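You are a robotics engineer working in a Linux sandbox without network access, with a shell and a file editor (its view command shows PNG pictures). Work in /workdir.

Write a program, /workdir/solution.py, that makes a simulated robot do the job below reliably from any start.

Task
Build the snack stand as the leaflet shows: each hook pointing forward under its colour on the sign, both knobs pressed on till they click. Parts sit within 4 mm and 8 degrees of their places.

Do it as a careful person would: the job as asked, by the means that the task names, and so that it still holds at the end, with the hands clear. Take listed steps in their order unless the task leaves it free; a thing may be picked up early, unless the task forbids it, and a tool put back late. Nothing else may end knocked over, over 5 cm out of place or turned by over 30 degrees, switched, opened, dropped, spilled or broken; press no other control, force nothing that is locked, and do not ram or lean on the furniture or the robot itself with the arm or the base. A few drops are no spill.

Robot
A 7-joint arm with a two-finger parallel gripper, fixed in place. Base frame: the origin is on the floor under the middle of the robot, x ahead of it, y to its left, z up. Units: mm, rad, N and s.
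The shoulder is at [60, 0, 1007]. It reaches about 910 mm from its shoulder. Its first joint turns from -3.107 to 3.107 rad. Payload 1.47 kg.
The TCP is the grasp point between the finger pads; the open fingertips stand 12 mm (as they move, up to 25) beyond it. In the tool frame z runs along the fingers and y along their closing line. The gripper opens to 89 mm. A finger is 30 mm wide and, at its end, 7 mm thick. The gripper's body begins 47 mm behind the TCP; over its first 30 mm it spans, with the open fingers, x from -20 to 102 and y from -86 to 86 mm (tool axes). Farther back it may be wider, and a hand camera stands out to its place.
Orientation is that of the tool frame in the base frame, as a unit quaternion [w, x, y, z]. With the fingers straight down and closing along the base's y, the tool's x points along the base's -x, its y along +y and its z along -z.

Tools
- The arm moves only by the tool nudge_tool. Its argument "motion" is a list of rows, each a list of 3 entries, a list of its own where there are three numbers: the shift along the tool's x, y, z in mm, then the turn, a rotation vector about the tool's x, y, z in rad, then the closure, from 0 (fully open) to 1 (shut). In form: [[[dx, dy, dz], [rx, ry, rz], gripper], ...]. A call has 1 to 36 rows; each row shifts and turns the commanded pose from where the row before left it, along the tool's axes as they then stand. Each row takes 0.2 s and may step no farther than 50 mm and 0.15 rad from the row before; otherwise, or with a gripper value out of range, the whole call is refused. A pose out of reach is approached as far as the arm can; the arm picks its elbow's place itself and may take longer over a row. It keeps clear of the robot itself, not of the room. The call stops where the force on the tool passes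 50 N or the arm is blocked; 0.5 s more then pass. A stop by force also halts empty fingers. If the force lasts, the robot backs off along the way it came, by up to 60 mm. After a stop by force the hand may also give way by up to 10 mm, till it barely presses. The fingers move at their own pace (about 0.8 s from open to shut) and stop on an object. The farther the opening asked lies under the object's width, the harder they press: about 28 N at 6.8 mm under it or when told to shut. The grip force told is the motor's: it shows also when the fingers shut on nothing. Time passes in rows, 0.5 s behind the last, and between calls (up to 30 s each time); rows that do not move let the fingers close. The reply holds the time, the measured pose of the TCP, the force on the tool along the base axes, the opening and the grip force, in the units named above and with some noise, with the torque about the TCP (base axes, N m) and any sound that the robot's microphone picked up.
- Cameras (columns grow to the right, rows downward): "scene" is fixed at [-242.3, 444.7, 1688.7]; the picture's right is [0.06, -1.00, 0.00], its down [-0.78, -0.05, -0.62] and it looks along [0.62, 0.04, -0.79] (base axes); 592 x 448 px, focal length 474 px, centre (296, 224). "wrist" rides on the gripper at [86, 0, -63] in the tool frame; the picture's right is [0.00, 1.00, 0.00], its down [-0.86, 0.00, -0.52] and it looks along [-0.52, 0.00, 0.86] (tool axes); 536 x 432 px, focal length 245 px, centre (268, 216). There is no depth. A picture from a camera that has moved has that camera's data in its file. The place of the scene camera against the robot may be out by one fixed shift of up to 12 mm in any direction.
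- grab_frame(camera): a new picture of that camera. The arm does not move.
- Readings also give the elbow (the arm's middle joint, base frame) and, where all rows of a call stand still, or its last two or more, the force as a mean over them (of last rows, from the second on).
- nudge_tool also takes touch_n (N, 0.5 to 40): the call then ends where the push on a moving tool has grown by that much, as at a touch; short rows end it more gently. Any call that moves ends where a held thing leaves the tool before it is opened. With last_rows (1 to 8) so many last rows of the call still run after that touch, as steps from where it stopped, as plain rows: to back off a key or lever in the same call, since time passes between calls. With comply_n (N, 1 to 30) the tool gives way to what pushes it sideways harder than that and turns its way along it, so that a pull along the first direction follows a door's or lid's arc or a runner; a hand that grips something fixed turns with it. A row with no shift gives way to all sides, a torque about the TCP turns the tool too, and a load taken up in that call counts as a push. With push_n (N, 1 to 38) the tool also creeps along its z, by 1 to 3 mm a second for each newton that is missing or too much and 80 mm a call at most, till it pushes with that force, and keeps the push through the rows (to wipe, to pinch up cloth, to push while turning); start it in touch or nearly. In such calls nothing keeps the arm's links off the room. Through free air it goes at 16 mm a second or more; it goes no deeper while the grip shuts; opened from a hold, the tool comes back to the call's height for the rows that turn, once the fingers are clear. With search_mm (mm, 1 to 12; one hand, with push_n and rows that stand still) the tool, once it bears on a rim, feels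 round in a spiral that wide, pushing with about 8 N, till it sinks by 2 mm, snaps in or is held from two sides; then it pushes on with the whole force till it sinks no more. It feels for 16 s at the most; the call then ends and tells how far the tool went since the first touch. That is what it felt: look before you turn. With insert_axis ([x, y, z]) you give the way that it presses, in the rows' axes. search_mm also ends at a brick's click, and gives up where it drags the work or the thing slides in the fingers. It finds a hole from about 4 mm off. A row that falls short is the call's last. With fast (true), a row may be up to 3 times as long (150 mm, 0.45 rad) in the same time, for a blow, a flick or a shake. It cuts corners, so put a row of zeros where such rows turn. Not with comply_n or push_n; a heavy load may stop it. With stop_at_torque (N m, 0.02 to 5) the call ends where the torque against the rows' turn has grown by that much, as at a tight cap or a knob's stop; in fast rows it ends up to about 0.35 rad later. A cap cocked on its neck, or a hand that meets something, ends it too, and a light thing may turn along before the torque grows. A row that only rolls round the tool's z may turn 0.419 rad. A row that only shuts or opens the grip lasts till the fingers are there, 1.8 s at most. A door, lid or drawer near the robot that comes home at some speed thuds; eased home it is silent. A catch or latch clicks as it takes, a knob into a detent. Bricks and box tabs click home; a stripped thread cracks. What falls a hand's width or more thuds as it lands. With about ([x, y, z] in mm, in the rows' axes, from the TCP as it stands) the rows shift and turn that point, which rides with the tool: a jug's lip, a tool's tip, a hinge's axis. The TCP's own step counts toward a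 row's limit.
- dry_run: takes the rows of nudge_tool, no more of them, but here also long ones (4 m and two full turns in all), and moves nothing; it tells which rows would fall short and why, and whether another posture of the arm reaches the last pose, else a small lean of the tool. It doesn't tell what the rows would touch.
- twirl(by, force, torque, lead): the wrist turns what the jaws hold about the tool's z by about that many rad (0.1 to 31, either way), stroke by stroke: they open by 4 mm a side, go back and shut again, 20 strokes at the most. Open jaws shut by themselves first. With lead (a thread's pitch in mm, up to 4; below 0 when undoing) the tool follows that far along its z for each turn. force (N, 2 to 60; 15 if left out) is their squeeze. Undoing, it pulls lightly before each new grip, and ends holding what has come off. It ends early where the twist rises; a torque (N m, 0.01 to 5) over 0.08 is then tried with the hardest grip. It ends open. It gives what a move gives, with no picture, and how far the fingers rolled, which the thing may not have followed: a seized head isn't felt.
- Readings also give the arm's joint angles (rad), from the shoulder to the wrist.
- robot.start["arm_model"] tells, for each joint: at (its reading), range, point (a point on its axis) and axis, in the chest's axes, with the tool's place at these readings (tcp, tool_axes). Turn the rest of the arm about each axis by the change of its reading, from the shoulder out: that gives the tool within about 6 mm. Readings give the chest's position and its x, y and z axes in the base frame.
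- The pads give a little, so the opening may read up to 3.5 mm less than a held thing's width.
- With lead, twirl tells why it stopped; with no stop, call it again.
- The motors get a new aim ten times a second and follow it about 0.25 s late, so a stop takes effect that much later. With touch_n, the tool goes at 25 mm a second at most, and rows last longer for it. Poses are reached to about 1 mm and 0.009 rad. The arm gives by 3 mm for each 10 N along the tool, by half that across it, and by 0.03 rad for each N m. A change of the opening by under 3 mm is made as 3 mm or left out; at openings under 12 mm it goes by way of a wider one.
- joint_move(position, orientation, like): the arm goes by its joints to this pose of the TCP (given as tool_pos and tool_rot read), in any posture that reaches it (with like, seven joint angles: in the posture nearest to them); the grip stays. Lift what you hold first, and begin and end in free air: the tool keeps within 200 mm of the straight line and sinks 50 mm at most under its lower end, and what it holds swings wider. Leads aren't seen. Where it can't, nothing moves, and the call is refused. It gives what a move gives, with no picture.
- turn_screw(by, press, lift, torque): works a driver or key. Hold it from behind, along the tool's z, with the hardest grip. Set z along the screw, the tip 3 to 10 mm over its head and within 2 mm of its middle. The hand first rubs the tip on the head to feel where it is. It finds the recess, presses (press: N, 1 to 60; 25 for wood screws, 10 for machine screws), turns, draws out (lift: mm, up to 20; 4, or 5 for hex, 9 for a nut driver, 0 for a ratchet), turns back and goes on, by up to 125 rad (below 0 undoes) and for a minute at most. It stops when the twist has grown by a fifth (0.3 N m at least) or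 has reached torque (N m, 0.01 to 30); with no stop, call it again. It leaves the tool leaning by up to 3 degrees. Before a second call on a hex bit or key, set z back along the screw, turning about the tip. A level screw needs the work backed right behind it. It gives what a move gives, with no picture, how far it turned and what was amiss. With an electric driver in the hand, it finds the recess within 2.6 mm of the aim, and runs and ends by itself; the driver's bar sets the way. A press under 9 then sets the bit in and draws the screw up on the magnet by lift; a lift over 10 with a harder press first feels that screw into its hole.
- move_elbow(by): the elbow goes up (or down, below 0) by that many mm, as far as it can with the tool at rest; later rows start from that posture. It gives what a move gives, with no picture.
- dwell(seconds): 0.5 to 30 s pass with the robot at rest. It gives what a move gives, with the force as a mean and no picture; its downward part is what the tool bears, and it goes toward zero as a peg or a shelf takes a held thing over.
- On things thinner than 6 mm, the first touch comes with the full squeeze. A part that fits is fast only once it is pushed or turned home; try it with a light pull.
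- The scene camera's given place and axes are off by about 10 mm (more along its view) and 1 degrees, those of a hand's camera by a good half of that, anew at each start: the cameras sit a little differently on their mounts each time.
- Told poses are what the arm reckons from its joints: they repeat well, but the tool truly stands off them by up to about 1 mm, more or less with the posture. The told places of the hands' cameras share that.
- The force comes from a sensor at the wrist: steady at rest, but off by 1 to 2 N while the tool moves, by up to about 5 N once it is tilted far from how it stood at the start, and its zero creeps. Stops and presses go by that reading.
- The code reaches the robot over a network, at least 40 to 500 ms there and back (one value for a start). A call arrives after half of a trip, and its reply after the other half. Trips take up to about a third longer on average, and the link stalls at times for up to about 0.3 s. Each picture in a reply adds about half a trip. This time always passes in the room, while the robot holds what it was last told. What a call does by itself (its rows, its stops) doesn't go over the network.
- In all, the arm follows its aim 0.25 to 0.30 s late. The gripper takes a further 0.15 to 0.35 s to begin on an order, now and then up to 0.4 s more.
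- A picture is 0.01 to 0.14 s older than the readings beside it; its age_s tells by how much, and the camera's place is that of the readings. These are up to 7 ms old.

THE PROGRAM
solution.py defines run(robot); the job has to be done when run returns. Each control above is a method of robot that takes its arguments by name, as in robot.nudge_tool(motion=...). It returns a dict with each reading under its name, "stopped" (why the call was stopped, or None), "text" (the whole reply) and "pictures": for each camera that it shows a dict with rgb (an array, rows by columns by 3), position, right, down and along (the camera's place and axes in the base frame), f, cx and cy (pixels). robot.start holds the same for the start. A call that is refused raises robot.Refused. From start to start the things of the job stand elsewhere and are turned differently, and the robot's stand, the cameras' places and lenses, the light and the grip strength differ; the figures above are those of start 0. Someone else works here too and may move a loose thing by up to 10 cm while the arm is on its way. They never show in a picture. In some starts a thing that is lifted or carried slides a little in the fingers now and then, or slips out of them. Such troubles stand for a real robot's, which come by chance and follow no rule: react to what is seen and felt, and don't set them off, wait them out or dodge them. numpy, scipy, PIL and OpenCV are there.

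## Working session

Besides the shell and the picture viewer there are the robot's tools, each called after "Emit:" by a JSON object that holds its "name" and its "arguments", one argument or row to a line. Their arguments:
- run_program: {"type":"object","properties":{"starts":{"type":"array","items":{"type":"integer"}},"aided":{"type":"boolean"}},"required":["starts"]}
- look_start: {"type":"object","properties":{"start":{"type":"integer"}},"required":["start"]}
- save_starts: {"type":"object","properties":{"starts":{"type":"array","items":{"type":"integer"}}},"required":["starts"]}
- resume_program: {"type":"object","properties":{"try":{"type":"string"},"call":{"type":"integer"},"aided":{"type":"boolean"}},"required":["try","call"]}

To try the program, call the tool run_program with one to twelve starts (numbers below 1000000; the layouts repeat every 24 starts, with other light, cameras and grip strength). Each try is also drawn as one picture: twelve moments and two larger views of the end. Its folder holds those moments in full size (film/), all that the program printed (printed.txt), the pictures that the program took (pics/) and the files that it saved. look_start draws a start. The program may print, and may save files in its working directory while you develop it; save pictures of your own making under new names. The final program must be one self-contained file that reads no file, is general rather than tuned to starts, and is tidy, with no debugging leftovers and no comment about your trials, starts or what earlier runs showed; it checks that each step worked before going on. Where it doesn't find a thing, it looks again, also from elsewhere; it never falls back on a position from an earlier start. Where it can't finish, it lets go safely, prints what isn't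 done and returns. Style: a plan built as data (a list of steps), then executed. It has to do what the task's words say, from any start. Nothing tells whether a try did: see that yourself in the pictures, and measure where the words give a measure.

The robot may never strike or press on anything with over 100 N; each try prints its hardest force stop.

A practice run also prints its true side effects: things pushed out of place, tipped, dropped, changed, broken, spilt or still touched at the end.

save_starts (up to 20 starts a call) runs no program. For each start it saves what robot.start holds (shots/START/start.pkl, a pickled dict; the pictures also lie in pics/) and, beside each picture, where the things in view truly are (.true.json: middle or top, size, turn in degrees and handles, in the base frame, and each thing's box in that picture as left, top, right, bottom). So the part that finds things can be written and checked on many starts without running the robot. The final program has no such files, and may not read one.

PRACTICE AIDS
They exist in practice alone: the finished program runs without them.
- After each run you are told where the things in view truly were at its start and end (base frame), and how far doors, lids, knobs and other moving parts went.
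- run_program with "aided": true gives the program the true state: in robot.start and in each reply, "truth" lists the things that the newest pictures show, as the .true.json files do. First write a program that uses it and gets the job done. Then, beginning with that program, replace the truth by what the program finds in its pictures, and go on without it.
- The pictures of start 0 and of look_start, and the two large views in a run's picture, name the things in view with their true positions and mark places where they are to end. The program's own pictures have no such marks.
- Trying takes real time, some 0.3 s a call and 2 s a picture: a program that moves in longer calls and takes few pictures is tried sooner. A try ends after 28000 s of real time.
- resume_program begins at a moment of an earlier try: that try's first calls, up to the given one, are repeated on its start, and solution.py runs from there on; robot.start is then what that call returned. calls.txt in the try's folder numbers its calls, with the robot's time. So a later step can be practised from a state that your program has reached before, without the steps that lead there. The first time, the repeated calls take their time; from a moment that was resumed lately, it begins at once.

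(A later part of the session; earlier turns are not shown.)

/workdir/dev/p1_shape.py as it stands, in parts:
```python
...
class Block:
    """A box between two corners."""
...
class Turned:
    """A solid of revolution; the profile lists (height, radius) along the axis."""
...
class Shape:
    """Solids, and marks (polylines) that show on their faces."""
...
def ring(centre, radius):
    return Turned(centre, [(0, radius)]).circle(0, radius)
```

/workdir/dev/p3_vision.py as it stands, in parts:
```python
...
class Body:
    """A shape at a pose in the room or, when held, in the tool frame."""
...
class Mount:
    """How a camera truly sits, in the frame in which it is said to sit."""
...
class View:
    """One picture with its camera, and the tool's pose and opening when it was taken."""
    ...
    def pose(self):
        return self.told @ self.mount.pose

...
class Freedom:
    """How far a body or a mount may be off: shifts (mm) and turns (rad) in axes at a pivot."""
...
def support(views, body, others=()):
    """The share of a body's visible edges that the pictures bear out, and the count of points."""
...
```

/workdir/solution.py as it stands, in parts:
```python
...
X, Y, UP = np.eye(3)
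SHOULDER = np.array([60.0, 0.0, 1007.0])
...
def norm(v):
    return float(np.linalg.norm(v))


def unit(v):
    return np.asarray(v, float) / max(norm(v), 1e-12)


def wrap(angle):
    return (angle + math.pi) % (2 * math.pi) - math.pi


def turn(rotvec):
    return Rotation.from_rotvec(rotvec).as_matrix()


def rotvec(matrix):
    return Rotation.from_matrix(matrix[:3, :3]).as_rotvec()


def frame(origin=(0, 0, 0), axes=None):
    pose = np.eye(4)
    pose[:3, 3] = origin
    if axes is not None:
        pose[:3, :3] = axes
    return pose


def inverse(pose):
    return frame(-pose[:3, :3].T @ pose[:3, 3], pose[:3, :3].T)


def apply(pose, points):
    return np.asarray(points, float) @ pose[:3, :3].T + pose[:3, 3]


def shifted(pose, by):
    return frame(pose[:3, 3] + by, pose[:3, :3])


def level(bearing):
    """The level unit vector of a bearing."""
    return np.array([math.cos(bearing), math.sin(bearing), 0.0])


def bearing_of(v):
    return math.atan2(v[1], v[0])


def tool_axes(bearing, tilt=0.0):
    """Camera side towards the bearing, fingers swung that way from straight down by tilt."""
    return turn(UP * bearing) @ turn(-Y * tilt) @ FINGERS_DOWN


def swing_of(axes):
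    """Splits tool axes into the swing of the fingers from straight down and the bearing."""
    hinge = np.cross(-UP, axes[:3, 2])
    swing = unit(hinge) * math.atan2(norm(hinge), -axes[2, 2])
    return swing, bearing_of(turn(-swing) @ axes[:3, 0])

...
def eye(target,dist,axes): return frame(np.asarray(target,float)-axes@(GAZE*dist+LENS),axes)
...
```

View /workdir/v/m.png

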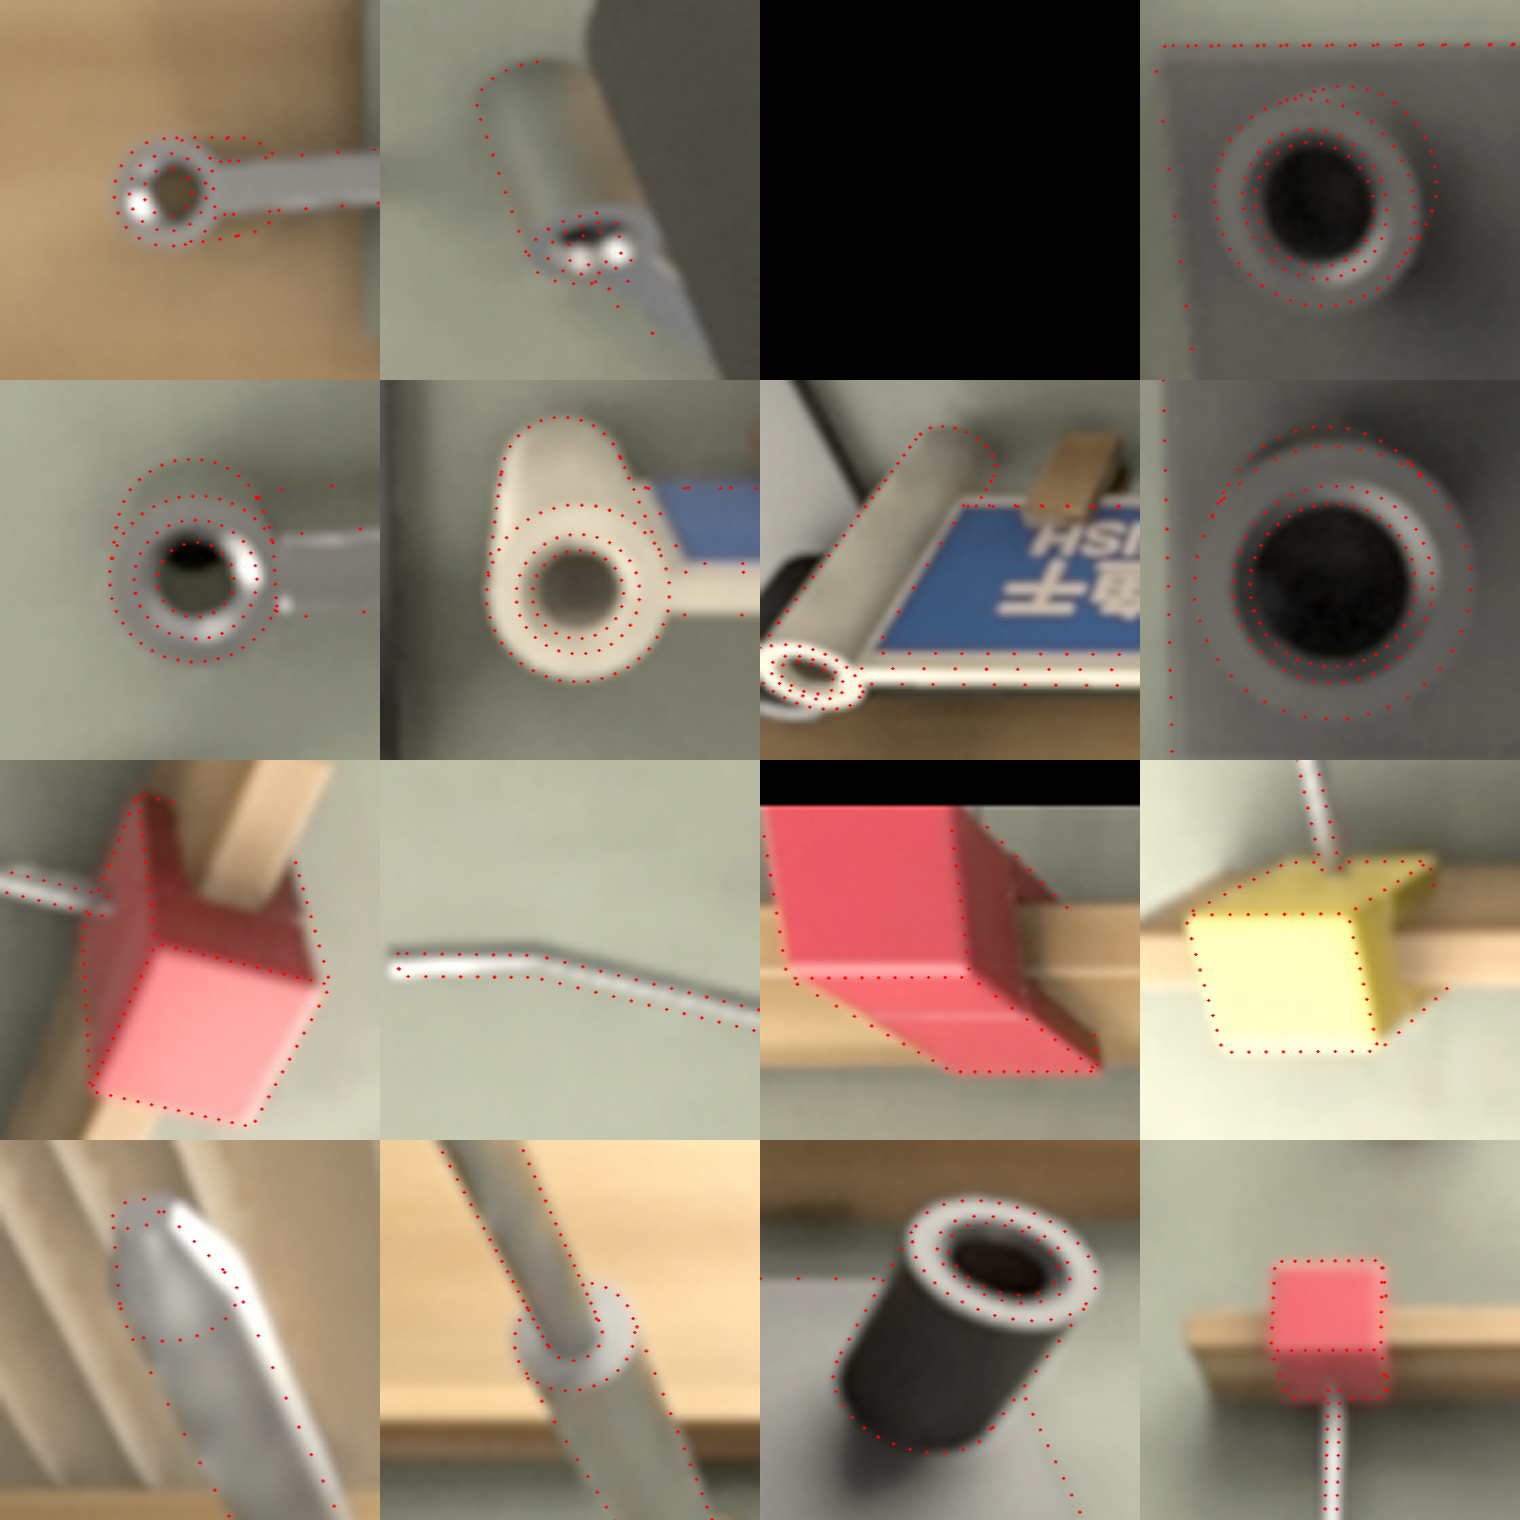

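```bash
cd /workdir
cat > dev/p2_parts.py <<'EOF'

# ---------------------------------------------------------------- the kit, in mm
# The board's frame has its origin in the middle of its top, x to the right and y to the back.

HALF_SPAN = 125.0
POST_LENGTH, SHOULDER_HEIGHT = 263.0, 160.0
PLATE, SOCKET_TOP = 5.0, 37.5
RAIL_HEIGHT, SIGN_HEIGHT, KNOB_LENGTH = 22.0, 70.0, 28.0
HOOK_CROWN, HOOK_HEIGHT = 12.0, 30.0
FIELD_PITCH = 78.0
SIDES = (-HALF_SPAN, HALF_SPAN)
FIELDS = (-FIELD_PITCH, 0.0, FIELD_PITCH)

FOOT_AT, SIGN_AT = (0, 100, 0), (-295, 60, 0)
CUPS_AT = [(230, 110, 0), (320, 110, 0)]
HOOKS_AT = [(x, 20, 45) for x in (210, 290, 370)]


def field_border(x):
    return [(x + side * 35.7, -2.5, z) for side, z in ((-1, 21.5), (1, 21.5), (1, 66), (-1, 66), (-1, 21.5))]


BOARD = Shape([Block((-440, -160, -9), (440, 160, 0)), Block((-440, 152, 0), (440, 160, 25)),
               Block((180, 16, 0), (400, 24, 33)), *(Turned(at, [(0, 16), (30, 16)]) for at in CUPS_AT)])
FOOT = Shape([Block((-144.7, -114.5, 0), (144.7, 29.3, PLATE)),
              *(Turned((x, 0, 0), [(PLATE, 14), (SOCKET_TOP, 14)]) for x in SIDES)],
             [ring((x, 0, SOCKET_TOP), r) for x in SIDES for r in (8.3, 10.1)])
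POST = Shape([Turned((0, 0, 0), [(0, 7.7), (SHOULDER_HEIGHT, 7.7), (SHOULDER_HEIGHT, 3.6), (257, 3.6),
                                 (POST_LENGTH, 1.4)],
                     rims=[(0, 7.7), (SHOULDER_HEIGHT, 7.7), (POST_LENGTH, 1.4)])])
RAIL = Shape([Block((-117, -4.2, 0), (117, 4.2, RAIL_HEIGHT)),
              *(Turned((x, 0, 0), [(0, 9), (RAIL_HEIGHT, 9)]) for x in SIDES)],
             [ring((x, 0, RAIL_HEIGHT), 4.2) for x in SIDES])
HOOK = Shape([Block((-10.8, -9.6, -HOOK_CROWN), (10.8, 9.6, 0)),
              Block((-10.8, -9.6, -HOOK_HEIGHT), (10.8, -5, -1)), Block((-10.8, 5, -HOOK_HEIGHT), (10.8, 9.6, -1)),
              Turned((0, -9.6, -20.4), [(0, 1.3), (78, 1.3)], -Y, []),
              Turned((0, -87.6, -20.4), [(0, 1.3), (13.4, 1.3)], (0, -12, 6), [(13.4, 1.3)])])
SIGN = Shape([Block((-117, -2.4, 20.5), (117, 2.4, 69.5)),
              *(Turned((x, 0, 0), [(0, 9.3), (SIGN_HEIGHT, 9.3)]) for x in SIDES)],
             [*(ring((x, 0, SIGN_HEIGHT), 4.6) for x in SIDES), *(field_border(x) for x in FIELDS)])
KNOB = Shape([Turned((0, 0, 0), [(0, 9), (9.5, 9), (9.5, 9.9), (22.7, 11.3), (KNOB_LENGTH, 6.3)],
                     rims=[(0, 9), (9.5, 9.5), (22.7, 11.3), (KNOB_LENGTH, 6.3)])],
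             [ring((0, 0, 0), 5)])

# The hand, in the tool frame.

FULL_OPENING = 88.8
LENS, GAZE = np.array([86.0, 0.0, -63.0]), unit([-0.517, 0.0, 0.856])


def finger_reach(opening):
    """How far the fingertips stand beyond the TCP."""
    return 25 - 13 * (opening / FULL_OPENING) ** 2


def hand_shape(opening):
    half, tip = opening / 2, finger_reach(opening)
    blocks = [Block((-22, -47, -150), (22, 47, -46))]
    for depth, thick, back in ((16, 8, 0), (12, 13, 16), (12, 24, 40), (11, 46, 55)):
        for side in (-1, 1):
            near, far = sorted((side * (half - 0.5), side * (half + thick)))
            blocks.append(Block((-depth, near, -60), (depth, far, tip + 1 - back)))
    return Shape([], screens=blocks)

EOF
cat > dev/p5_arm.py <<'EOF'

# ---------------------------------------------------------------- the arm

class Trouble(Exception):
    """A step did not go as it should."""


def pose_in(reply):
    w, x, y, z = reply["tool_rot"]
    return frame(reply["tool_pos"], Rotation.from_quat([x, y, z, w]).as_matrix())


def between(start, end, stride):
    """Poses from start to end; the roll goes the way that keeps the last joint in its range."""
    (swing0, roll0), (swing1, roll1) = swing_of(start), swing_of(end)
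    if abs(wrap(roll1 - roll0)) < 0.3:
        roll1 = roll0 + wrap(roll1 - roll0)
    else:
        arm0, arm1 = (bearing_of(p[:3, 3] - SHOULDER) for p in (start, end))
        roll0, roll1 = arm0 + wrap(roll0 - arm0), arm1 + wrap(roll1 - arm1)
    way = end[:3, 3] - start[:3, 3]
    count = max(1, math.ceil(max(norm(way) / stride, math.hypot(norm(swing1 - swing0), roll1 - roll0) / 0.12)))
    return [frame(start[:3, 3] + t * way, turn(swing0 + t * (swing1 - swing0)) @ tool_axes(roll0 + t * (roll1 - roll0)))
            for t in np.arange(1, count + 1) / count]


class Arm:
    """The robot's controls in terms of poses."""

    def __init__(self, robot):
        self.robot, self.closure = robot, 0.0
        self.mounts = {"wrist": Mount(), "scene": Mount()}
        self.note(robot.start)
        self.aim = self.pose

    def note(self, reply):
        self.reply, self.pose = reply, pose_in(reply)
        self.opening, self.force = reply["opening"], np.array(reply["ft_force"], float)

    def run_rows(self, poses, **options):
        steps = [inverse(a) @ b for a, b in zip([self.aim, *poses], poses)]
        rows = [[s[:3, 3].tolist(), rotvec(s).tolist(), self.closure] for s in steps]
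        self.note(self.robot.nudge_tool(motion=rows, **options))
        whole = not self.reply["stopped"] and "out of reach" not in self.reply["text"]
        self.aim = poses[-1] if whole else self.pose
        return whole

    def move(self, *goals, stride=35.0, **options):
        """Goes through the goals in straight lines; tells whether it got there."""
        poses = [self.aim]
        for goal in goals:
            poses += between(poses[-1], goal, stride)
        return all(self.run_rows(poses[i:i + 36], **options) for i in range(1, len(poses), 36))

    def line_up(self, goal, points=((0, 0, 0),), tolerance=0.5):
        """Goes to a goal and trims till the points (tool frame) stand level with their places."""
        self.move(goal)
        for _ in range(6):
            if np.abs(apply(self.pose, points) - apply(goal, points))[:, :2].max() < tolerance:
                break
            error = inverse(self.pose) @ goal
            self.move(self.aim @ frame(0.6 * error[:3, 3], turn(0.6 * rotvec(error))))

    def swing_to(self, goal, posture):
        x, y, z, w = Rotation.from_matrix(goal[:3, :3]).as_quat()
        self.note(self.robot.joint_move(position=goal[:3, 3].tolist(), orientation=[w, x, y, z], like=list(posture)))
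        self.aim = goal

    def set_opening(self, opening):
        self.closure = float(np.clip(1 - opening / FULL_OPENING, 0, 1))
        self.run_rows([self.aim])

    def look(self, camera="wrist"):
        picture = self.robot.grab_frame(camera=camera)["pictures"][camera]
        return View(picture, self.mounts[camera], self.pose if camera == "wrist" else None, self.opening)

EOF
cat > dev/debug.py <<'EOF'

import pickle as _pk, time as _time
np.set_printoptions(suppress=True,precision=2,linewidth=200)
class Spy:
    def __init__(s,r):
        s.r=r; s.start=r.start; s.Refused=r.Refused; s.n=0; s.last=r.start; s.truth=r.start.get('truth'); s.tag=''
    def __getattr__(s,name):
        f=getattr(s.r,name)
        def call(**k):
            o=f(**k); s.n+=1
            if o.get('truth'): s.truth=o['truth']
            if name=='grab_frame':
                o2=dict(o); o2['tool']=pose_in(s.last); o2['opening']=s.last['opening']; _pk.dump(o2,open(f'p{s.n:03d}.pkl','wb')); print(f'  #{s.n} picture',k['camera'])
            elif 'tool_pos' in o:
                s.last=o
                known=('time_s','tool_pos','tool_rot','ft_force','moment','opening','finger_force','joint angles','elbow','chest','joints allow','mean force')
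                extra=[l for l in o['text'].split('\n') if not l.startswith(known)]
                opt={a:b for a,b in k.items() if a not in('motion','position','orientation','like')}
                print(f"  #{s.n} {name[:5]}{len(k.get('motion',[]))} {opt or ''} t={o['time_s']} p={o['tool_pos']} F={o['ft_force']} M={o['moment']} o={o['opening']}/{o['finger_force']} q={np.round(o['joint angles'],1).tolist()}",*extra)
            return o
        return call
EOF
cat > dev/exp1.py <<'EOF'
def eye_on(target,dist,axes): return frame(np.asarray(target,float)-axes@(GAZE*dist+LENS),axes)
def run(robot):
    robot=Spy(robot); a=Arm(robot); T=robot.start['truth']; mount=a.mounts['wrist']
    sg=[t for t in T if t['name']=='snack sign'][0]
    yaw=math.radians(sg['yaw']); U=level(yaw); V=level(yaw+math.pi/2); H=yaw+math.pi/2
    O=np.array(sg['centre'],float)+295*U-60*V; O=round(O@U/10)*10*U+round(O@V/5)*5*V+749*UP
    B0=frame(O,turn(UP*yaw)); board=Body(BOARD,B0)
    B=lambda u,v,z:apply(board.pose,(u,v,z))
    def rel(p): 
        d=inverse(B0)@p; return d[:3,3].round(1),(rotvec(d)*1000).round()
    def truth(name): print('   truth',[((inverse(B0)@frame(t['centre']))[:3,3].round(1).tolist(),t['yaw'],t['tilt']) for t in robot.truth if t['name']==name])
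    up=lambda p,z:shifted(p,UP*max(0,749+z-p[2,3]))
    at=lambda u,v,z,b=0,t=.5:frame(B(u,v,z),tool_axes(H+b,t))
    def home():
        h=at(0,-60,360); a.swing_to(h,[bearing_of(h[:3,3]-SHOULDER),-.3,0,2,0,1.3,0])
    def goto(p,z): a.move(up(a.aim,z),up(p,z),p)
    a.move(up(a.aim,360)); home()
    vs=[a.look()]
    for p in (at(-60,70,170,1.57,.1),at(0,0,140,0,.8),at(60,70,170,-1.57,.1)):
        goto(p,170); vs.append(a.look())
    whole=Body(Shape(BOARD.solids+[Block(s.low+FOOT_AT,s.high+FOOT_AT) if isinstance(s,Block) else Turned(s.base+FOOT_AT,s.profile) for s in FOOT.solids],[m+FOOT_AT for m in FOOT.marks]),B0)
    for r in (16,6): fit(vs,[whole],[Freedom(mount,[6]*3,[.008]*3),Freedom(whole,[3]*3,[0,0,.005])],reach=r)
    print('mount',mount.pose[:3,3],rotvec(mount.pose)*1000,'board',rel(whole.pose)); board.pose=whole.pose
    foot=Body(FOOT,board.pose@frame(FOOT_AT)); posts=[]
    def lower(mm,n=6,stride=2.5):
        z=a.pose[2,3]; ok=a.move(shifted(a.aim,-UP*mm),stride=stride,touch_n=n); print('   lowered',round(z-a.pose[2,3],1),'of',mm); return z-a.pose[2,3]
    for cup,side in zip(CUPS_AT,SIDES):
        print('POST'); post=Body(POST,board.pose@frame(cup))
        a.move(up(a.aim,300),at(0,-20,330)); home(); a.set_opening(45)
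        goto(at(cup[0],cup[1]-10,300),310); v=a.look()
        fit([v],[post],[Freedom(post,[.5,.5,0],[.01,.01,0])],[board],6); print('  post',rel(post.pose),support([v],post,[board]))
        g=frame(apply(post.pose,(0,0,228)),tool_axes(H,.5))
        a.move(shifted(g,UP*65)); a.move(g); a.set_opening(0)
        held=Body(POST,inverse(a.pose)@post.pose,True)
        a.move(shifted(a.aim,UP*55),stride=10,touch_n=15)
        goal=foot.pose@frame((side,0,SOCKET_TOP+12))
        a.move(goal@inverse(held.pose)); v=a.look(); truth('stand post')
        h0=held.pose; fit([v],[held],[Freedom(held,[1.5,.5,2],[.004,.015,0],(0,0,228),np.eye(3))],[],6)
        print('  in hand',(inverse(h0)@held.pose)[:3,3],rotvec(inverse(h0)@held.pose)*1000,support([v],held))
        goal=foot.pose@frame((side,0,SOCKET_TOP+5))
        a.line_up(goal@inverse(held.pose),[held.pose[:3,3]],.7); a.look()
        lower(45); print('  end',rel(a.pose@held.pose))
        a.set_opening(40); a.move(shifted(a.aim,UP*70)); v=a.look(); truth('stand post')
        post.pose=foot.pose@frame((side,0,PLATE)); posts.append(post)
    vs=[]
    for p in (at(-70,30,290,0,.7),at(70,30,290,0,.7)): goto(p,300); vs.append(a.look())
    for p in posts:
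        fit(vs,[p],[Freedom(p,[.3,.3,2],[.015,.015,0])],[foot],8); print('  post',rel(p.pose),rel(p.pose@frame((0,0,263))),support(vs,p,[foot]))
    tips=np.array([apply(p.pose,(0,0,263)) for p in posts])
    def thread(part,h,depth,bearing,drop):
        g=part.pose@frame((0,0,h)); g=frame(g[:3,3],tool_axes(bearing,0))
        a.set_opening(35); a.move(up(a.aim,200),shifted(g,UP*90)); a.move(g,stride=15); a.set_opening(0); a.look()
        held=Body(part.shape,inverse(a.pose)@part.pose,True)
        a.move(shifted(a.aim,UP*70),stride=10,touch_n=15)
        ang=bearing_of(tips[1]-tips[0]); ang+=math.pi*(abs(wrap(ang-bearing_of(part.pose[:3,0])))>1.57)
        goal=frame(tips.mean(0)+UP*5,turn(UP*ang))@inverse(held.pose)
        a.move(at(-250,0,150,wrap(bearing_of(goal[:3,0])-H),0),shifted(goal,-V*90-U*150+UP*15),shifted(goal,-V*40+UP*8)); a.look(); a.look('scene'); truth('hook rail' if part.shape is RAIL else 'snack sign')
        a.line_up(goal,apply(held.pose,[(125,0,0),(-125,0,0)]),.7); a.look()
        lower(drop); print('  end',rel(a.pose@held.pose)); a.look()
        a.set_opening(30); a.move(shifted(a.aim,UP*depth),shifted(a.aim,UP*(depth+10)-V*60)); a.look(); truth('hook rail' if part.shape is RAIL else 'snack sign')
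    print('RAIL'); a.move(at(0,-20,330)); home()
    t=[t for t in T if t['name']=='hook rail'][0]; rail=Body(RAIL,frame([*t['centre'][:2],749],turn(UP*math.radians(t['yaw']))))
    a.set_opening(88); goto(eye_on(rail.middle+V*30,230,tool_axes(H,.4)),200); v=a.look()
    fit([v],[rail],[Freedom(rail,[2,2,0],[0,0,.02])],[board],6); print('  rail',rel(rail.pose),support([v],rail)); truth('hook rail')
    b=bearing_of(rail.pose[:3,0]); b+=math.pi*(abs(wrap(b-H-1.57))>1.57)
    thread(rail,28,70,b,112)
    rail.pose=foot.pose@frame((0,0,165))
    for src,u in zip(HOOKS_AT,(0,78,-78)):
        print('HOOK'); a.move(at(0,-20,330)); home(); hook=Body(HOOK,board.pose@frame(src)); b=1.5708*(1 if u>0 else -1)
        a.set_opening(40); goto(at(src[0],src[1]-30,120,b,0),160) if 0 else a.move(at(230,-60,250,b*.7,.1),at(src[0],src[1],100,b,0))
        v=a.look(); fit([v],[hook],[Freedom(hook,[2,.5,.5],[.02,0,.01])],[board],6); print('  hook',rel(hook.pose),support([v],hook,[board]))
        a.move(frame(apply(hook.pose,(0,0,9)),tool_axes(H+b)),stride=15); a.set_opening(0)
        held=Body(HOOK,inverse(a.pose)@frame(hook.pose[:3,3],board.pose[:3,:3]),True); held.pose[1,3]=0
        a.move(shifted(a.aim,UP*35),stride=8,touch_n=15)
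        goal=rail.pose@frame((u,0,22+30+6))@inverse(held.pose)
        a.move(at(200,-60,200,b,0),shifted(goal,-V*150+UP*15),shifted(goal,UP*10)); v=a.look(); truth('packet hook')
        h0=held.pose; fit([v],[held],[Freedom(held,[2,.5,2],[.02,.03,.02],(0,0,0),np.eye(3))],[],6)
        print('  in hand',(inverse(h0)@held.pose)[:3,3],rotvec(inverse(h0)@held.pose)*1000,support([v],held))
        a.line_up(goal); lower(28,5,2); print('  end',rel(a.pose@held.pose))
        a.set_opening(40); a.move(shifted(a.aim,UP*45)); a.look(); truth('packet hook'); a.move(shifted(a.aim,UP*50-V*100))
    print('SIGN'); home(); sign=Body(SIGN,board.pose@frame(SIGN_AT))
    a.set_opening(88); goto(eye_on(sign.middle,230,tool_axes(H,.8)),200); v=a.look()
    fit([v],[sign],[Freedom(sign,[2,1,0],[.02,0,.01])],[board],6); print('  sign',rel(sign.pose),support([v],sign))
    thread(sign,45,60,H+1.5708,90)
    for t,tip in zip([t for t in T if t['name']=='end knob'],tips):
        print('KNOB'); a.move(at(0,-20,330)); home(); a.set_opening(88)
        goto(eye_on(t['centre'],170,tool_axes(H-1.57,.3)),330); v=a.look(); best=[]
        for flip in (0,math.pi):
            A=turn(UP*(math.radians(t['yaw'])+flip))@turn(Y*math.pi/2); k=Body(KNOB,frame(np.array([*t['centre'][:2],760.5])-A[:,2]*14,A))
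            fit([v],[k],[Freedom(k,[2,2,0],[0,0,.1],(0,0,14),np.eye(3))],[],6); best.append((support([v],k)[0],k))
        print('  ',[b[0] for b in best]); k=max(best,key=lambda b:b[0])[1]
        g=frame(apply(k.pose,(0,0,19))+UP*15,tool_axes(bearing_of(k.pose[:3,2])))
        a.set_opening(45); a.move(shifted(g,UP*50)); a.move(g,stride=15); a.set_opening(0); a.look()
        held=Body(KNOB,inverse(a.pose)@k.pose,True); held.pose[1,3]=0
        az=bearing_of(tip-SHOULDER); goal=frame(tip+UP*6-tool_axes(az,math.pi/2)@held.pose[:3,3],tool_axes(az,math.pi/2))
        a.move(shifted(a.aim,UP*60),stride=15); a.move(at(0,-100,330))
        a.swing_to(shifted(goal,UP*80-V*40),[az,-.5,0,2.3,0,-.6,0]); a.move(shifted(goal,UP*25)); v=a.look(); truth('end knob')
        h0=held.pose; fit([v],[held],[Freedom(held,[2,.5,2],[0,.05,.05],(0,0,14),np.eye(3))],[],6)
        print('  in hand',(inverse(h0)@held.pose)[:3,3],rotvec(inverse(h0)@held.pose)*1000,support([v],held))
        a.line_up(goal,[held.pose[:3,3]]); a.look(); lower(22,5,1.5); print('  end',rel(a.pose@held.pose))
        a.move(a.aim,a.aim,a.aim); lower(12,25,1); print('  end',rel(a.pose@held.pose)); a.look()
        a.set_opening(50); a.move(shifted(a.aim,UP*40)); a.look(); truth('end knob'); a.move(shifted(a.aim,UP*40-V*60)); home()
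    a.look(); a.look('scene')
EOF
cat > dev/env.py <<'EOF'
for f in sorted(__import__('glob').glob('/workdir/dev/p[0-9]_*.py'))+['/workdir/dev/tools.py']: exec(compile(open(f).read(),f,'exec'))
EOF
cat dev/p[0-5]_*.py dev/debug.py dev/exp1.py > solution.py
```

```text
(no output)
```

Emit:
{"name": "run_program", "arguments": {
  "starts": [1],
  "aided": true
}}

```text
start 1: the program crashed; ended at 371 s after 199 calls; force stops 0; side effects: stand knob is still touched; picture: runs/007_start1/film.png
truly, at the start (base frame, mm): stand post middle [668.0, 315.0, 880.0], turned -45.0 degrees; stand post middle [732.0, 251.0, 880.0], turned -45.0 degrees; packet hook middle [671.0, 120.0, 778.0], turned -45.0 degrees; packet hook middle [558.0, 233.0, 778.0], turned -45.0 degrees; packet hook middle [614.0, 176.0, 778.0], turned -45.0 degrees; hook rail middle [124.0, 586.0, 760.0], turned 137.0 degrees; snack sign middle [262.0, 651.0, 784.0], turned -45.0 degrees; end knob middle [325.0, 300.0, 760.0], turned -129.0 degrees; end knob middle [396.0, 255.0, 760.0], turned -150.0 degrees
truly, at the end (base frame, mm): stand post middle [410.0, 559.0, 886.0], turned -45.0 degrees; stand post middle [587.0, 382.0, 886.0], turned -45.0 degrees; packet hook middle [410.0, 495.0, 780.0], turned -48.0 degrees; packet hook middle [467.0, 437.0, 770.0], turned -43.0 degrees; packet hook middle [519.0, 384.0, 770.0], turned -45.0 degrees; hook rail middle [289.0, 545.0, 764.0], turned 135.0 degrees; snack sign middle [498.0, 470.0, 950.0], turned -45.0 degrees; end knob middle [410.0, 559.0, 1023.0], turned -133.0 degrees; end knob middle [359.0, 329.0, 1063.0], turned -156.0 degrees; grey work board middle [428.0, 400.0, 761.0], turned -45.0 degrees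; stand foot middle [468.0, 440.0, 768.0], turned -45.0 degrees
truly, parts that move: left curtain slides from 0 (shut) to 806 (open) mm: 644.6 at the start, 644.6 to 644.6 on the way, 644.6 at the end
 F=[0.3, 0.4, 0.4] M=[-0.08, 0.05, 0.01] o=50.4/0.2 q=[0.3, -0.2, 0.5, 2.1, 0.1, 0.7, -0.1]
  #188 joint0  t=349.3 p=[386.6, 357.1, 1107.9] F=[0.0, 0.2, 0.3] M=[-0.05, 0.02, 0.02] o=50.4/0.0 q=[0.4, -0.4, 0.4, 2.2, 0.2, 0.8, -0.1]
  #189 nudge1  t=350.9 p=[386.7, 357.2, 1107.9] F=[0.1, 0.4, 0.4] M=[-0.08, 0.03, 0.01] o=88.5/0.0 q=[0.4, -0.4, 0.4, 2.2, 0.2, 0.8, -0.1]
  #190 nudge22  t=356.4 p=[380.0, 271.2, 838.6] F=[-0.1, 0.1, 0.3] M=[0.01, -0.02, 0.01] o=88.5/0.1 q=[-0.1, 0.1, 0.9, 2.4, -0.6, 0.8, 2.0]
  #191 picture wrist
   [np.float64(0.3244903170019951), np.float64(0.46705568315648277)]
  #192 nudge1  t=359.0 p=[380.2, 271.0, 839.0] F=[0.2, -0.1, 0.5] M=[0.03, 0.03, 0.0] o=44.8/0.0 q=[-0.1, 0.1, 0.9, 2.4, -0.6, 0.8, 2.0]
  #193 nudge12  t=362.2 p=[399.9, 260.8, 825.2] F=[0.1, 0.0, 0.6] M=[0.0, -0.01, 0.02] o=44.8/0.1 q=[-0.5, 0.2, 1.1, 2.4, -0.3, 0.7, 0.3]
  #194 nudge4  t=363.9 p=[399.7, 260.2, 774.7] F=[0.1, 0.0, 0.6] M=[-0.01, 0.01, 0.02] o=44.8/0.1 q=[-0.3, 0.4, 0.9, 2.4, -0.5, 0.6, 0.5]
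  #195 nudge1  t=366.1 p=[399.8, 260.0, 775.0] F=[0.2, 0.1, 0.4] M=[0.0, 0.02, 0.02] o=22.4/27.3 q=[-0.3, 0.4, 0.9, 2.4, -0.5, 0.6, 0.5]
  #196 picture wrist
  #197 nudge4  t=368.2 p=[400.0, 260.2, 834.9] F=[0.0, 0.0, 0.2] M=[0.0, -0.01, 0.02] o=22.4/28.0 q=[-0.5, 0.2, 1.2, 2.4, -0.3, 0.7, 0.3]
  #198 nudge8  t=370.7 p=[358.1, 328.2, 1078.8] F=[-0.1, 0.3, 0.3] M=[-0.06, 0.01, 0.0] o=22.4/28.0 q=[-0.1, -0.7, 0.7, 2.3, 0.7, 0.9, -0.4]
Traceback (most recent call last):
  File "solution.py", line 640, in run
    a.swing_to(shifted(goal,UP*80-V*40),[az,-.5,0,2.3,0,-.6,0]); a.move(shifted(goal,UP*25)); v=a.look(); truth('end knob')
    ~~~~~~~~~~^^^^^^^^^^^^^^^^^^^^^^^^^^^^^^^^^^^^^^^^^^^^^^^^^
  File "solution.py", line 512, in swing_to
    self.note(self.robot.joint_move(position=goal[:3, 3].tolist(), orientation=[w, x, y, z], like=list(posture)))
              ~~~~~~~~~~~~~~~~~~~~~^^^^^^^^^^^^^^^^^^^^^^^^^^^^^^^^^^^^^^^^^^^^^^^^^^^^^^^^^^^^^^^^^^^^^^^^^^^^^
  File "solution.py", line 532, in call
    o=f(**k); s.n+=1
Refused: it found no way there; nothing moved
```

```bash
cd /workdir/runs/007_start1; grep -v "picture" printed.txt | sed -E 's/ q=\[[^]]*\]//; s/ t=[0-9.]+//' | awk '!/^  #/ || /touch|o=[0-9.]+\/[12][0-9]|\/[0-9.]+ [a-z]/' | cut -c1-230 | head -120
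```

```text
mount [-0.33  7.46  2.77] [7.73 3.07 4.44] board (array([ 0.6,  0.6, -0.6]), array([0., 0., 7.]))
POST
  post (array([229.8, 112.2,  -0.6]), array([12.,  7.,  7.])) (np.float64(0.2727217986877713), 38)
  #17 nudge1  p=[668.1, 313.1, 976.4] F=[-0.1, 0.1, 0.3] M=[-0.03, 0.04, 0.0] o=8.0/28.0
  #18 nudge6 {'touch_n': 15} p=[668.0, 313.3, 1031.7] F=[-0.2, 0.2, -1.0] M=[-0.04, 0.0, -0.03] o=8.0/27.5
  #19 nudge11  p=[408.8, 557.8, 1025.1] F=[-0.2, 0.3, -1.0] M=[-0.04, 0.0, -0.01] o=8.0/27.7
   truth [([-123.9, 98.8, 181.0], -45.0, 1), ([320.1, 110.1, 131.0], -45.0, 0)]
  in hand [ 0.99 -2.97 -0.6 ] [-15.48  -4.83  -2.7 ] (np.float64(0.47689906763534196), 66)
  #21 nudge1  p=[408.4, 557.1, 1019.6] F=[0.1, 0.2, -0.6] M=[-0.05, 0.06, 0.0] o=8.0/27.8
  #22 nudge1  p=[408.9, 558.1, 1019.9] F=[-0.1, 0.2, -0.7] M=[-0.03, 0.01, -0.01] o=8.0/28.0
  #23 nudge1  p=[409.1, 558.1, 1018.9] F=[0.0, 0.3, -0.9] M=[-0.04, 0.02, -0.01] o=8.0/27.5
  #24 nudge1  p=[409.0, 557.0, 1019.5] F=[0.1, 0.2, -0.9] M=[-0.04, 0.04, -0.01] o=8.0/27.9
  #25 nudge1  p=[408.1, 558.4, 1019.3] F=[-0.1, 0.3, -0.9] M=[-0.04, 0.01, -0.01] o=8.0/28.1
  #26 nudge1  p=[408.9, 557.1, 1019.8] F=[0.1, 0.4, -1.0] M=[-0.05, 0.03, -0.02] o=8.0/27.8
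  #27 nudge1  p=[408.5, 557.8, 1019.6] F=[-0.2, 0.1, -1.1] M=[-0.02, -0.01, -0.02] o=8.0/27.6
  #29 nudge18 {'touch_n': 6} p=[409.0, 558.6, 982.4] F=[0.3, 0.6, 0.3] M=[0.05, -0.04, -0.01] o=8.0/27.3 stopped in row 18: the force on the tool changed by as much as was asked; the commanded pose now lies on the row's line, as f
   lowered 37.2 of 45
  end (array([-125.6,  101.1,    4.8]), array([ 3.,  0., 10.]))
   truth [([-125.4, 100.2, 137.0], -45.0, 0), ([320.1, 110.1, 131.0], -45.0, 0)]
POST
  post (array([319.8, 112.7,  -0.6]), array([15.,  6.,  7.])) (np.float64(0.3426385205912345), 38)
  #40 nudge1  p=[732.0, 249.8, 976.2] F=[-0.2, 0.2, 0.4] M=[0.0, 0.06, 0.0] o=8.0/28.0
  #41 nudge6 {'touch_n': 15} p=[732.4, 249.6, 1031.8] F=[0.1, 0.2, -0.9] M=[-0.04, 0.03, 0.0] o=8.0/27.5
  #42 nudge6  p=[588.1, 382.5, 1025.5] F=[0.0, 0.0, -1.0] M=[0.0, 0.01, 0.0] o=8.0/27.8
   truth [([-125.4, 100.2, 137.0], -45.0, 0), ([125.7, 100.9, 181.0], -45.0, 1)]
  in hand [ 1.65 -1.74  0.75] [-14.02  -6.98  -3.85] (np.float64(0.3916226422152928), 67)
  #44 nudge1  p=[586.5, 382.1, 1017.5] F=[0.2, -0.1, -0.8] M=[0.0, 0.04, 0.03] o=8.0/28.2
  #45 nudge1  p=[586.7, 381.8, 1018.0] F=[0.3, 0.1, -0.9] M=[-0.02, 0.05, 0.01] o=8.0/28.4
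  #46 nudge1  p=[586.7, 382.0, 1017.7] F=[0.0, 0.2, -0.8] M=[-0.03, 0.02, 0.0] o=8.0/27.7
  #47 nudge1  p=[586.9, 382.0, 1018.5] F=[0.2, 0.1, -1.0] M=[-0.02, 0.04, 0.0] o=8.0/27.5
  #48 nudge1  p=[586.8, 382.1, 1018.0] F=[0.1, 0.2, -1.0] M=[-0.02, 0.03, 0.0] o=8.0/27.6
  #49 nudge1  p=[587.1, 382.2, 1017.8] F=[0.2, 0.0, -0.9] M=[-0.01, 0.04, 0.0] o=8.0/28.3
  #50 nudge1  p=[587.0, 382.4, 1017.7] F=[0.0, 0.2, -1.0] M=[-0.04, 0.01, -0.01] o=8.0/27.6
  #52 nudge18 {'touch_n': 6} p=[587.0, 382.4, 982.2] F=[0.2, 0.1, 0.3] M=[0.04, -0.01, 0.02] o=8.0/27.7 stopped in row 18: the force on the tool changed by as much as was asked; the commanded pose now lies on the row's line, as fa
   lowered 35.5 of 45
  end (array([126. , 102. ,   6.1]), array([-0., -5., 11.]))
   truth [([-125.4, 100.2, 137.0], -45.0, 0), ([125.0, 100.2, 137.0], -45.0, 0)]
  post (array([-125.2,   99.7,    5.4]), array([5., 3., 7.])) (array([-124.5,   98.3,  268.4]), array([5., 3., 7.])) (np.float64(0.3971075539850441), 130)
  post (array([124.8, 101.8,   5.1]), array([3., 1., 7.])) (array([125.1, 101. , 268.1]), array([3., 1., 7.])) (np.float64(0.46959407988854274), 133)
RAIL
  rail (array([-345.8,  -82.9,    0. ]), array([   -0.,    -0., -3105.])) (np.float64(0.6546963069454896), 190)
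   truth [([-346.7, -83.0, 11.0], 137.0, 0)]
  #68 nudge1  p=[124.6, 585.3, 776.6] F=[-0.1, -0.3, 0.2] M=[0.01, 0.0, -0.03] o=8.0/28.1
  #70 nudge7 {'touch_n': 15} p=[124.4, 585.4, 847.4] F=[0.0, -0.1, -1.5] M=[0.02, 0.0, 0.0] o=8.0/27.4
  #71 nudge15  p=[312.2, 526.9, 1027.6] F=[0.4, -0.3, 0.2] M=[0.03, 0.05, 0.01] o=0.0/20.3 stopped in row 9: the held thing left the tool; the commanded pose is now the measured one
   truth [([-201.0, 4.7, 15.0], 135.0, 2)]
  #74 nudge6  p=[497.9, 469.9, 1049.6] F=[-0.1, 0.3, 0.0] M=[-0.03, -0.01, 0.01] o=0.0/20.7
  #75 nudge1  p=[498.0, 469.6, 1049.8] F=[-0.1, 0.0, 0.0] M=[0.0, 0.0, 0.01] o=0.0/20.0
  #77 nudge36 {'touch_n': 6} p=[499.4, 469.4, 959.8] F=[0.3, -0.1, 0.2] M=[0.02, 0.04, 0.01] o=0.0/20.1
  #78 nudge9 {'touch_n': 6} p=[499.4, 469.9, 937.5] F=[0.1, -0.1, 0.3] M=[0.01, 0.01, 0.01] o=0.0/20.3
   lowered 112.3 of 112
  end (array([  0.9, 100.5, 160.9]), array([    3.,     1., -3128.]))
   truth [([-201.0, 4.7, 15.0], 135.0, 2)]
HOOK
  hook (array([209.8,  20.5,  44. ]), array([27.,  0., 23.])) (np.float64(0.6215543421296263), 205)
  #89 nudge1  p=[590.0, 265.5, 802.0] F=[0.3, 0.0, 0.4] M=[0.01, 0.05, 0.01] o=18.9/27.8
  #90 nudge5 {'touch_n': 15} p=[590.4, 265.3, 837.1] F=[0.2, -0.1, -0.1] M=[0.01, 0.03, 0.0] o=18.9/28.2
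  #91 nudge15  p=[498.3, 471.4, 990.1] F=[0.1, -0.1, -0.2] M=[0.02, 0.01, 0.01] o=18.9/27.8
   truth [([369.6, -25.7, 29.0], -45.0, 3), ([-0.2, 54.2, 218.0], -45.0, 1), ([289.7, -26.4, 29.0], -45.0, 3)]
  in hand [-1.17  1.43  0.53] [ -8.83 -49.15  16.45] (np.float64(0.48286807142740706), 226)
  #93 nudge1  p=[498.3, 471.4, 980.6] F=[0.1, 0.0, -0.1] M=[0.01, 0.02, 0.01] o=18.9/27.8
  #94 nudge14 {'touch_n': 5} p=[498.2, 471.4, 952.2] F=[0.2, 0.0, 0.0] M=[0.01, 0.02, 0.01] o=18.9/28.2
   lowered 28.4 of 28
  end (array([ -1.9, 102. , 194.8]), array([ -9., -49.,  24.]))
  #95 nudge1  p=[498.4, 471.3, 952.4] F=[0.2, 0.0, 0.3] M=[0.01, 0.03, 0.01] o=39.9/0.1 heard: thud
   truth [([369.6, -25.7, 29.0], -45.0, 3), ([1.2, 54.2, 21.0], -43.0, 0), ([289.7, -26.4, 29.0], -45.0, 3)]
HOOK
  hook (array([291.9,  19.8,  44. ]), array([21.,  0.,  2.])) (np.float64(0.6122385877962973), 200)
  #105 nudge1  p=[648.3, 207.2, 801.7] F=[1.3, 1.5, 0.0] M=[0.03, 0.01, 0.0] o=18.9/27.8
  #106 nudge5 {'touch_n': 15} p=[648.0, 206.7, 837.6] F=[0.0, 0.0, -0.1] M=[0.01, 0.01, 0.01] o=18.9/27.7
  #107 nudge14  p=[554.3, 416.7, 990.6] F=[0.4, -0.2, -0.1] M=[0.03, 0.06, 0.01] o=18.9/28.1
   truth [([369.6, -25.7, 29.0], -45.0, 3), ([1.2, 54.2, 21.0], -43.0, 0), ([75.5, 56.3, 219.0], -45.0, 0)]
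  in hand [ 1.76 -0.07 -0.74] [28.11 67.98 -2.4 ] (np.float64(0.5289520575535024), 195)
  #109 nudge1  p=[554.6, 415.5, 980.5] F=[-0.1, -0.3, -0.1] M=[0.04, 0.01, 0.01] o=18.9/28.0
  #110 nudge1  p=[554.4, 416.0, 980.5] F=[0.0, -0.1, 0.0] M=[0.02, 0.0, 0.01] o=18.9/28.1
  #111 nudge14 {'touch_n': 5} p=[554.6, 416.2, 952.2] F=[0.2, 0.0, 0.2] M=[0.0, 0.02, 0.01] o=18.9/28.0
   lowered 28.3 of 28
  end (array([ 79.6, 101.4, 193.7]), array([27., 70.,  5.]))
  #112 nudge1  p=[554.5, 416.3, 952.4] F=[0.2, 0.1, 0.4] M=[-0.02, 0.02, 0.0] o=39.9/0.1 heard: thud
   truth [([369.6, -25.7, 29.0], -45.0, 3), ([1.2, 54.2, 21.0], -43.0, 0), ([75.5, 53.5, 21.0], -45.0, 0)]
HOOK
  hook (array([369.6,  20.8,  44.4]), array([29.,  0., 20.])) (np.float64(0.6153160116846382), 205)
  #122 nudge1  p=[703.6, 153.0, 802.4] F=[0.2, 0.1, 0.3] M=[-0.02, 0.01, 0.01] o=18.9/27.6
  #123 nudge5 {'touch_n': 15} p=[703.4, 152.7, 837.2] F=[0.2, -0.2, 0.0] M=[0.02, 0.02, -0.01] o=18.9/28.6
  #124 nudge21  p=[443.1, 526.1, 989.6] F=[-0.1, 0.0, -0.3] M=[0.01, -0.01, 0.0] o=18.9/28.1
   truth [([-77.3, 54.9, 218.0], -45.0, 0), ([1.2, 54.2, 21.0], -43.0, 0), ([75.5, 53.5, 21.0], -45.0, 0)]
  in hand [-1.18  1.3  -0.67] [ 25.75 -31.96 -18.59] (np.float64(0.42345463092156665), 218)
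  #126 nudge1  p=[443.5, 524.9, 980.7] F=[0.0, 0.1, 0.3] M=[-0.02, 0.0, 0.0] o=18.9/28.3
  #127 nudge1  p=[443.4, 526.3, 979.8] F=[0.2, 0.1, 0.1] M=[-0.02, 0.03, 0.0] o=18.9/27.8
  #128 nudge1  p=[443.4, 526.3, 980.0] F=[0.3, 0.0, 0.0] M=[0.0, 0.04, 0.0] o=18.9/27.4
  #129 nudge1  p=[443.4, 525.1, 981.0] F=[0.2, 0.2, 0.0] M=[-0.03, 0.02, 0.0] o=18.9/28.0
  #130 nudge1  p=[443.1, 526.3, 979.1] F=[0.2, 0.2, -0.2] M=[-0.03, 0.03, 0.0] o=18.9/27.4
  #131 nudge1  p=[442.9, 525.2, 981.8] F=[0.3, -0.1, -0.1] M=[0.01, 0.04, 0.0] o=18.9/27.6
  #132 nudge14 {'touch_n': 5} p=[442.5, 525.4, 952.5] F=[0.4, 0.1, 0.1] M=[-0.01, 0.05, 0.01] o=18.9/27.8
   lowered 29.3 of 28
  end (array([-79.5, 100.7, 193.8]), array([ 30., -37.,  -4.]))
  #133 nudge1  p=[442.3, 525.5, 952.8] F=[0.3, 0.0, 0.5] M=[0.0, 0.04, 0.01] o=39.9/0.1 heard: thud
   truth [([-80.1, 54.9, 31.0], -48.0, 10), ([1.2, 54.2, 21.0], -43.0, 0), ([75.5, 53.5, 21.0], -45.0, 0)]
SIGN
  sign (array([-295.3,   60.4,   -0.6]), array([3., 0., 7.])) (np.float64(0.6350832707159136), 337)
  #144 nudge1  p=[261.2, 651.4, 793.5] F=[0.0, -0.2, 0.2] M=[0.02, 0.03, 0.0] o=3.8/25.1
  #146 nudge7 {'touch_n': 15} p=[261.1, 651.2, 863.8] F=[0.1, -0.1, -0.6] M=[0.01, 0.02, 0.0] o=3.8/25.9
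  #147 nudge14  p=[470.0, 442.4, 1076.0] F=[0.2, 0.0, -0.5] M=[0.01, 0.04, 0.01] o=3.8/25.5
   truth [([-0.2, 59.9, 317.0], -45.0, 0)]
  #150 nudge2  p=[497.5, 471.6, 1067.7] F=[0.0, -0.1, -0.3] M=[0.0, 0.0, 0.0] o=3.8/25.9
  #151 nudge1  p=[498.7, 470.0, 1067.6] F=[0.2, 0.1, -0.4] M=[-0.02, 0.02, 0.0] o=3.8/25.9
  #152 nudge1  p=[497.7, 470.7, 1067.1] F=[-0.1, 0.1, -0.3] M=[0.0, -0.02, 0.0] o=3.8/25.7
  #153 nudge1  p=[498.8, 470.6, 1066.8] F=[0.3, 0.0, -0.5] M=[-0.01, 0.04, 0.01] o=3.8/25.6
  #154 nudge1  p=[497.9, 470.5, 1067.0] F=[0.3, -0.1, -0.9] M=[0.02, 0.03, 0.01] o=3.8/26.2
  #156 nudge36 {'touch_n': 6} p=[498.3, 470.2, 977.7] F=[0.3, 0.0, -0.3] M=[0.01, 0.04, 0.0] o=3.8/26.1
   lowered 89.3 of 90
  end (array([  0.5,  99.8, 183.6]), array([ 1., -1.,  7.]))
   truth [([-0.2, 99.5, 201.0], -45.0, 0)]
KNOB
   [np.float64(0.1579519669139211), np.float64(0.3124828089147037)]
  #169 nudge1  p=[327.6, 306.4, 775.2] F=[0.5, 0.0, 0.4] M=[-0.03, 0.05, 0.01] o=22.4/28.8
  #171 nudge4  p=[327.2, 306.2, 835.8] F=[0.3, 0.1, -0.1] M=[-0.01, 0.03, 0.0] o=22.4/28.0
  #172 nudge8  p=[358.6, 328.1, 1078.6] F=[0.3, 0.2, 0.2] M=[-0.04, 0.07, 0.02] o=22.4/27.9
  #173 joint0  p=[373.2, 516.4, 1122.9] F=[-0.1, 1.1, 0.5] M=[-0.07, 0.05, -0.09] o=22.4/28.0
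  #174 nudge2  p=[401.6, 545.3, 1067.4] F=[-0.1, 1.0, 0.5] M=[-0.08, 0.05, -0.07] o=22.4/27.6
```

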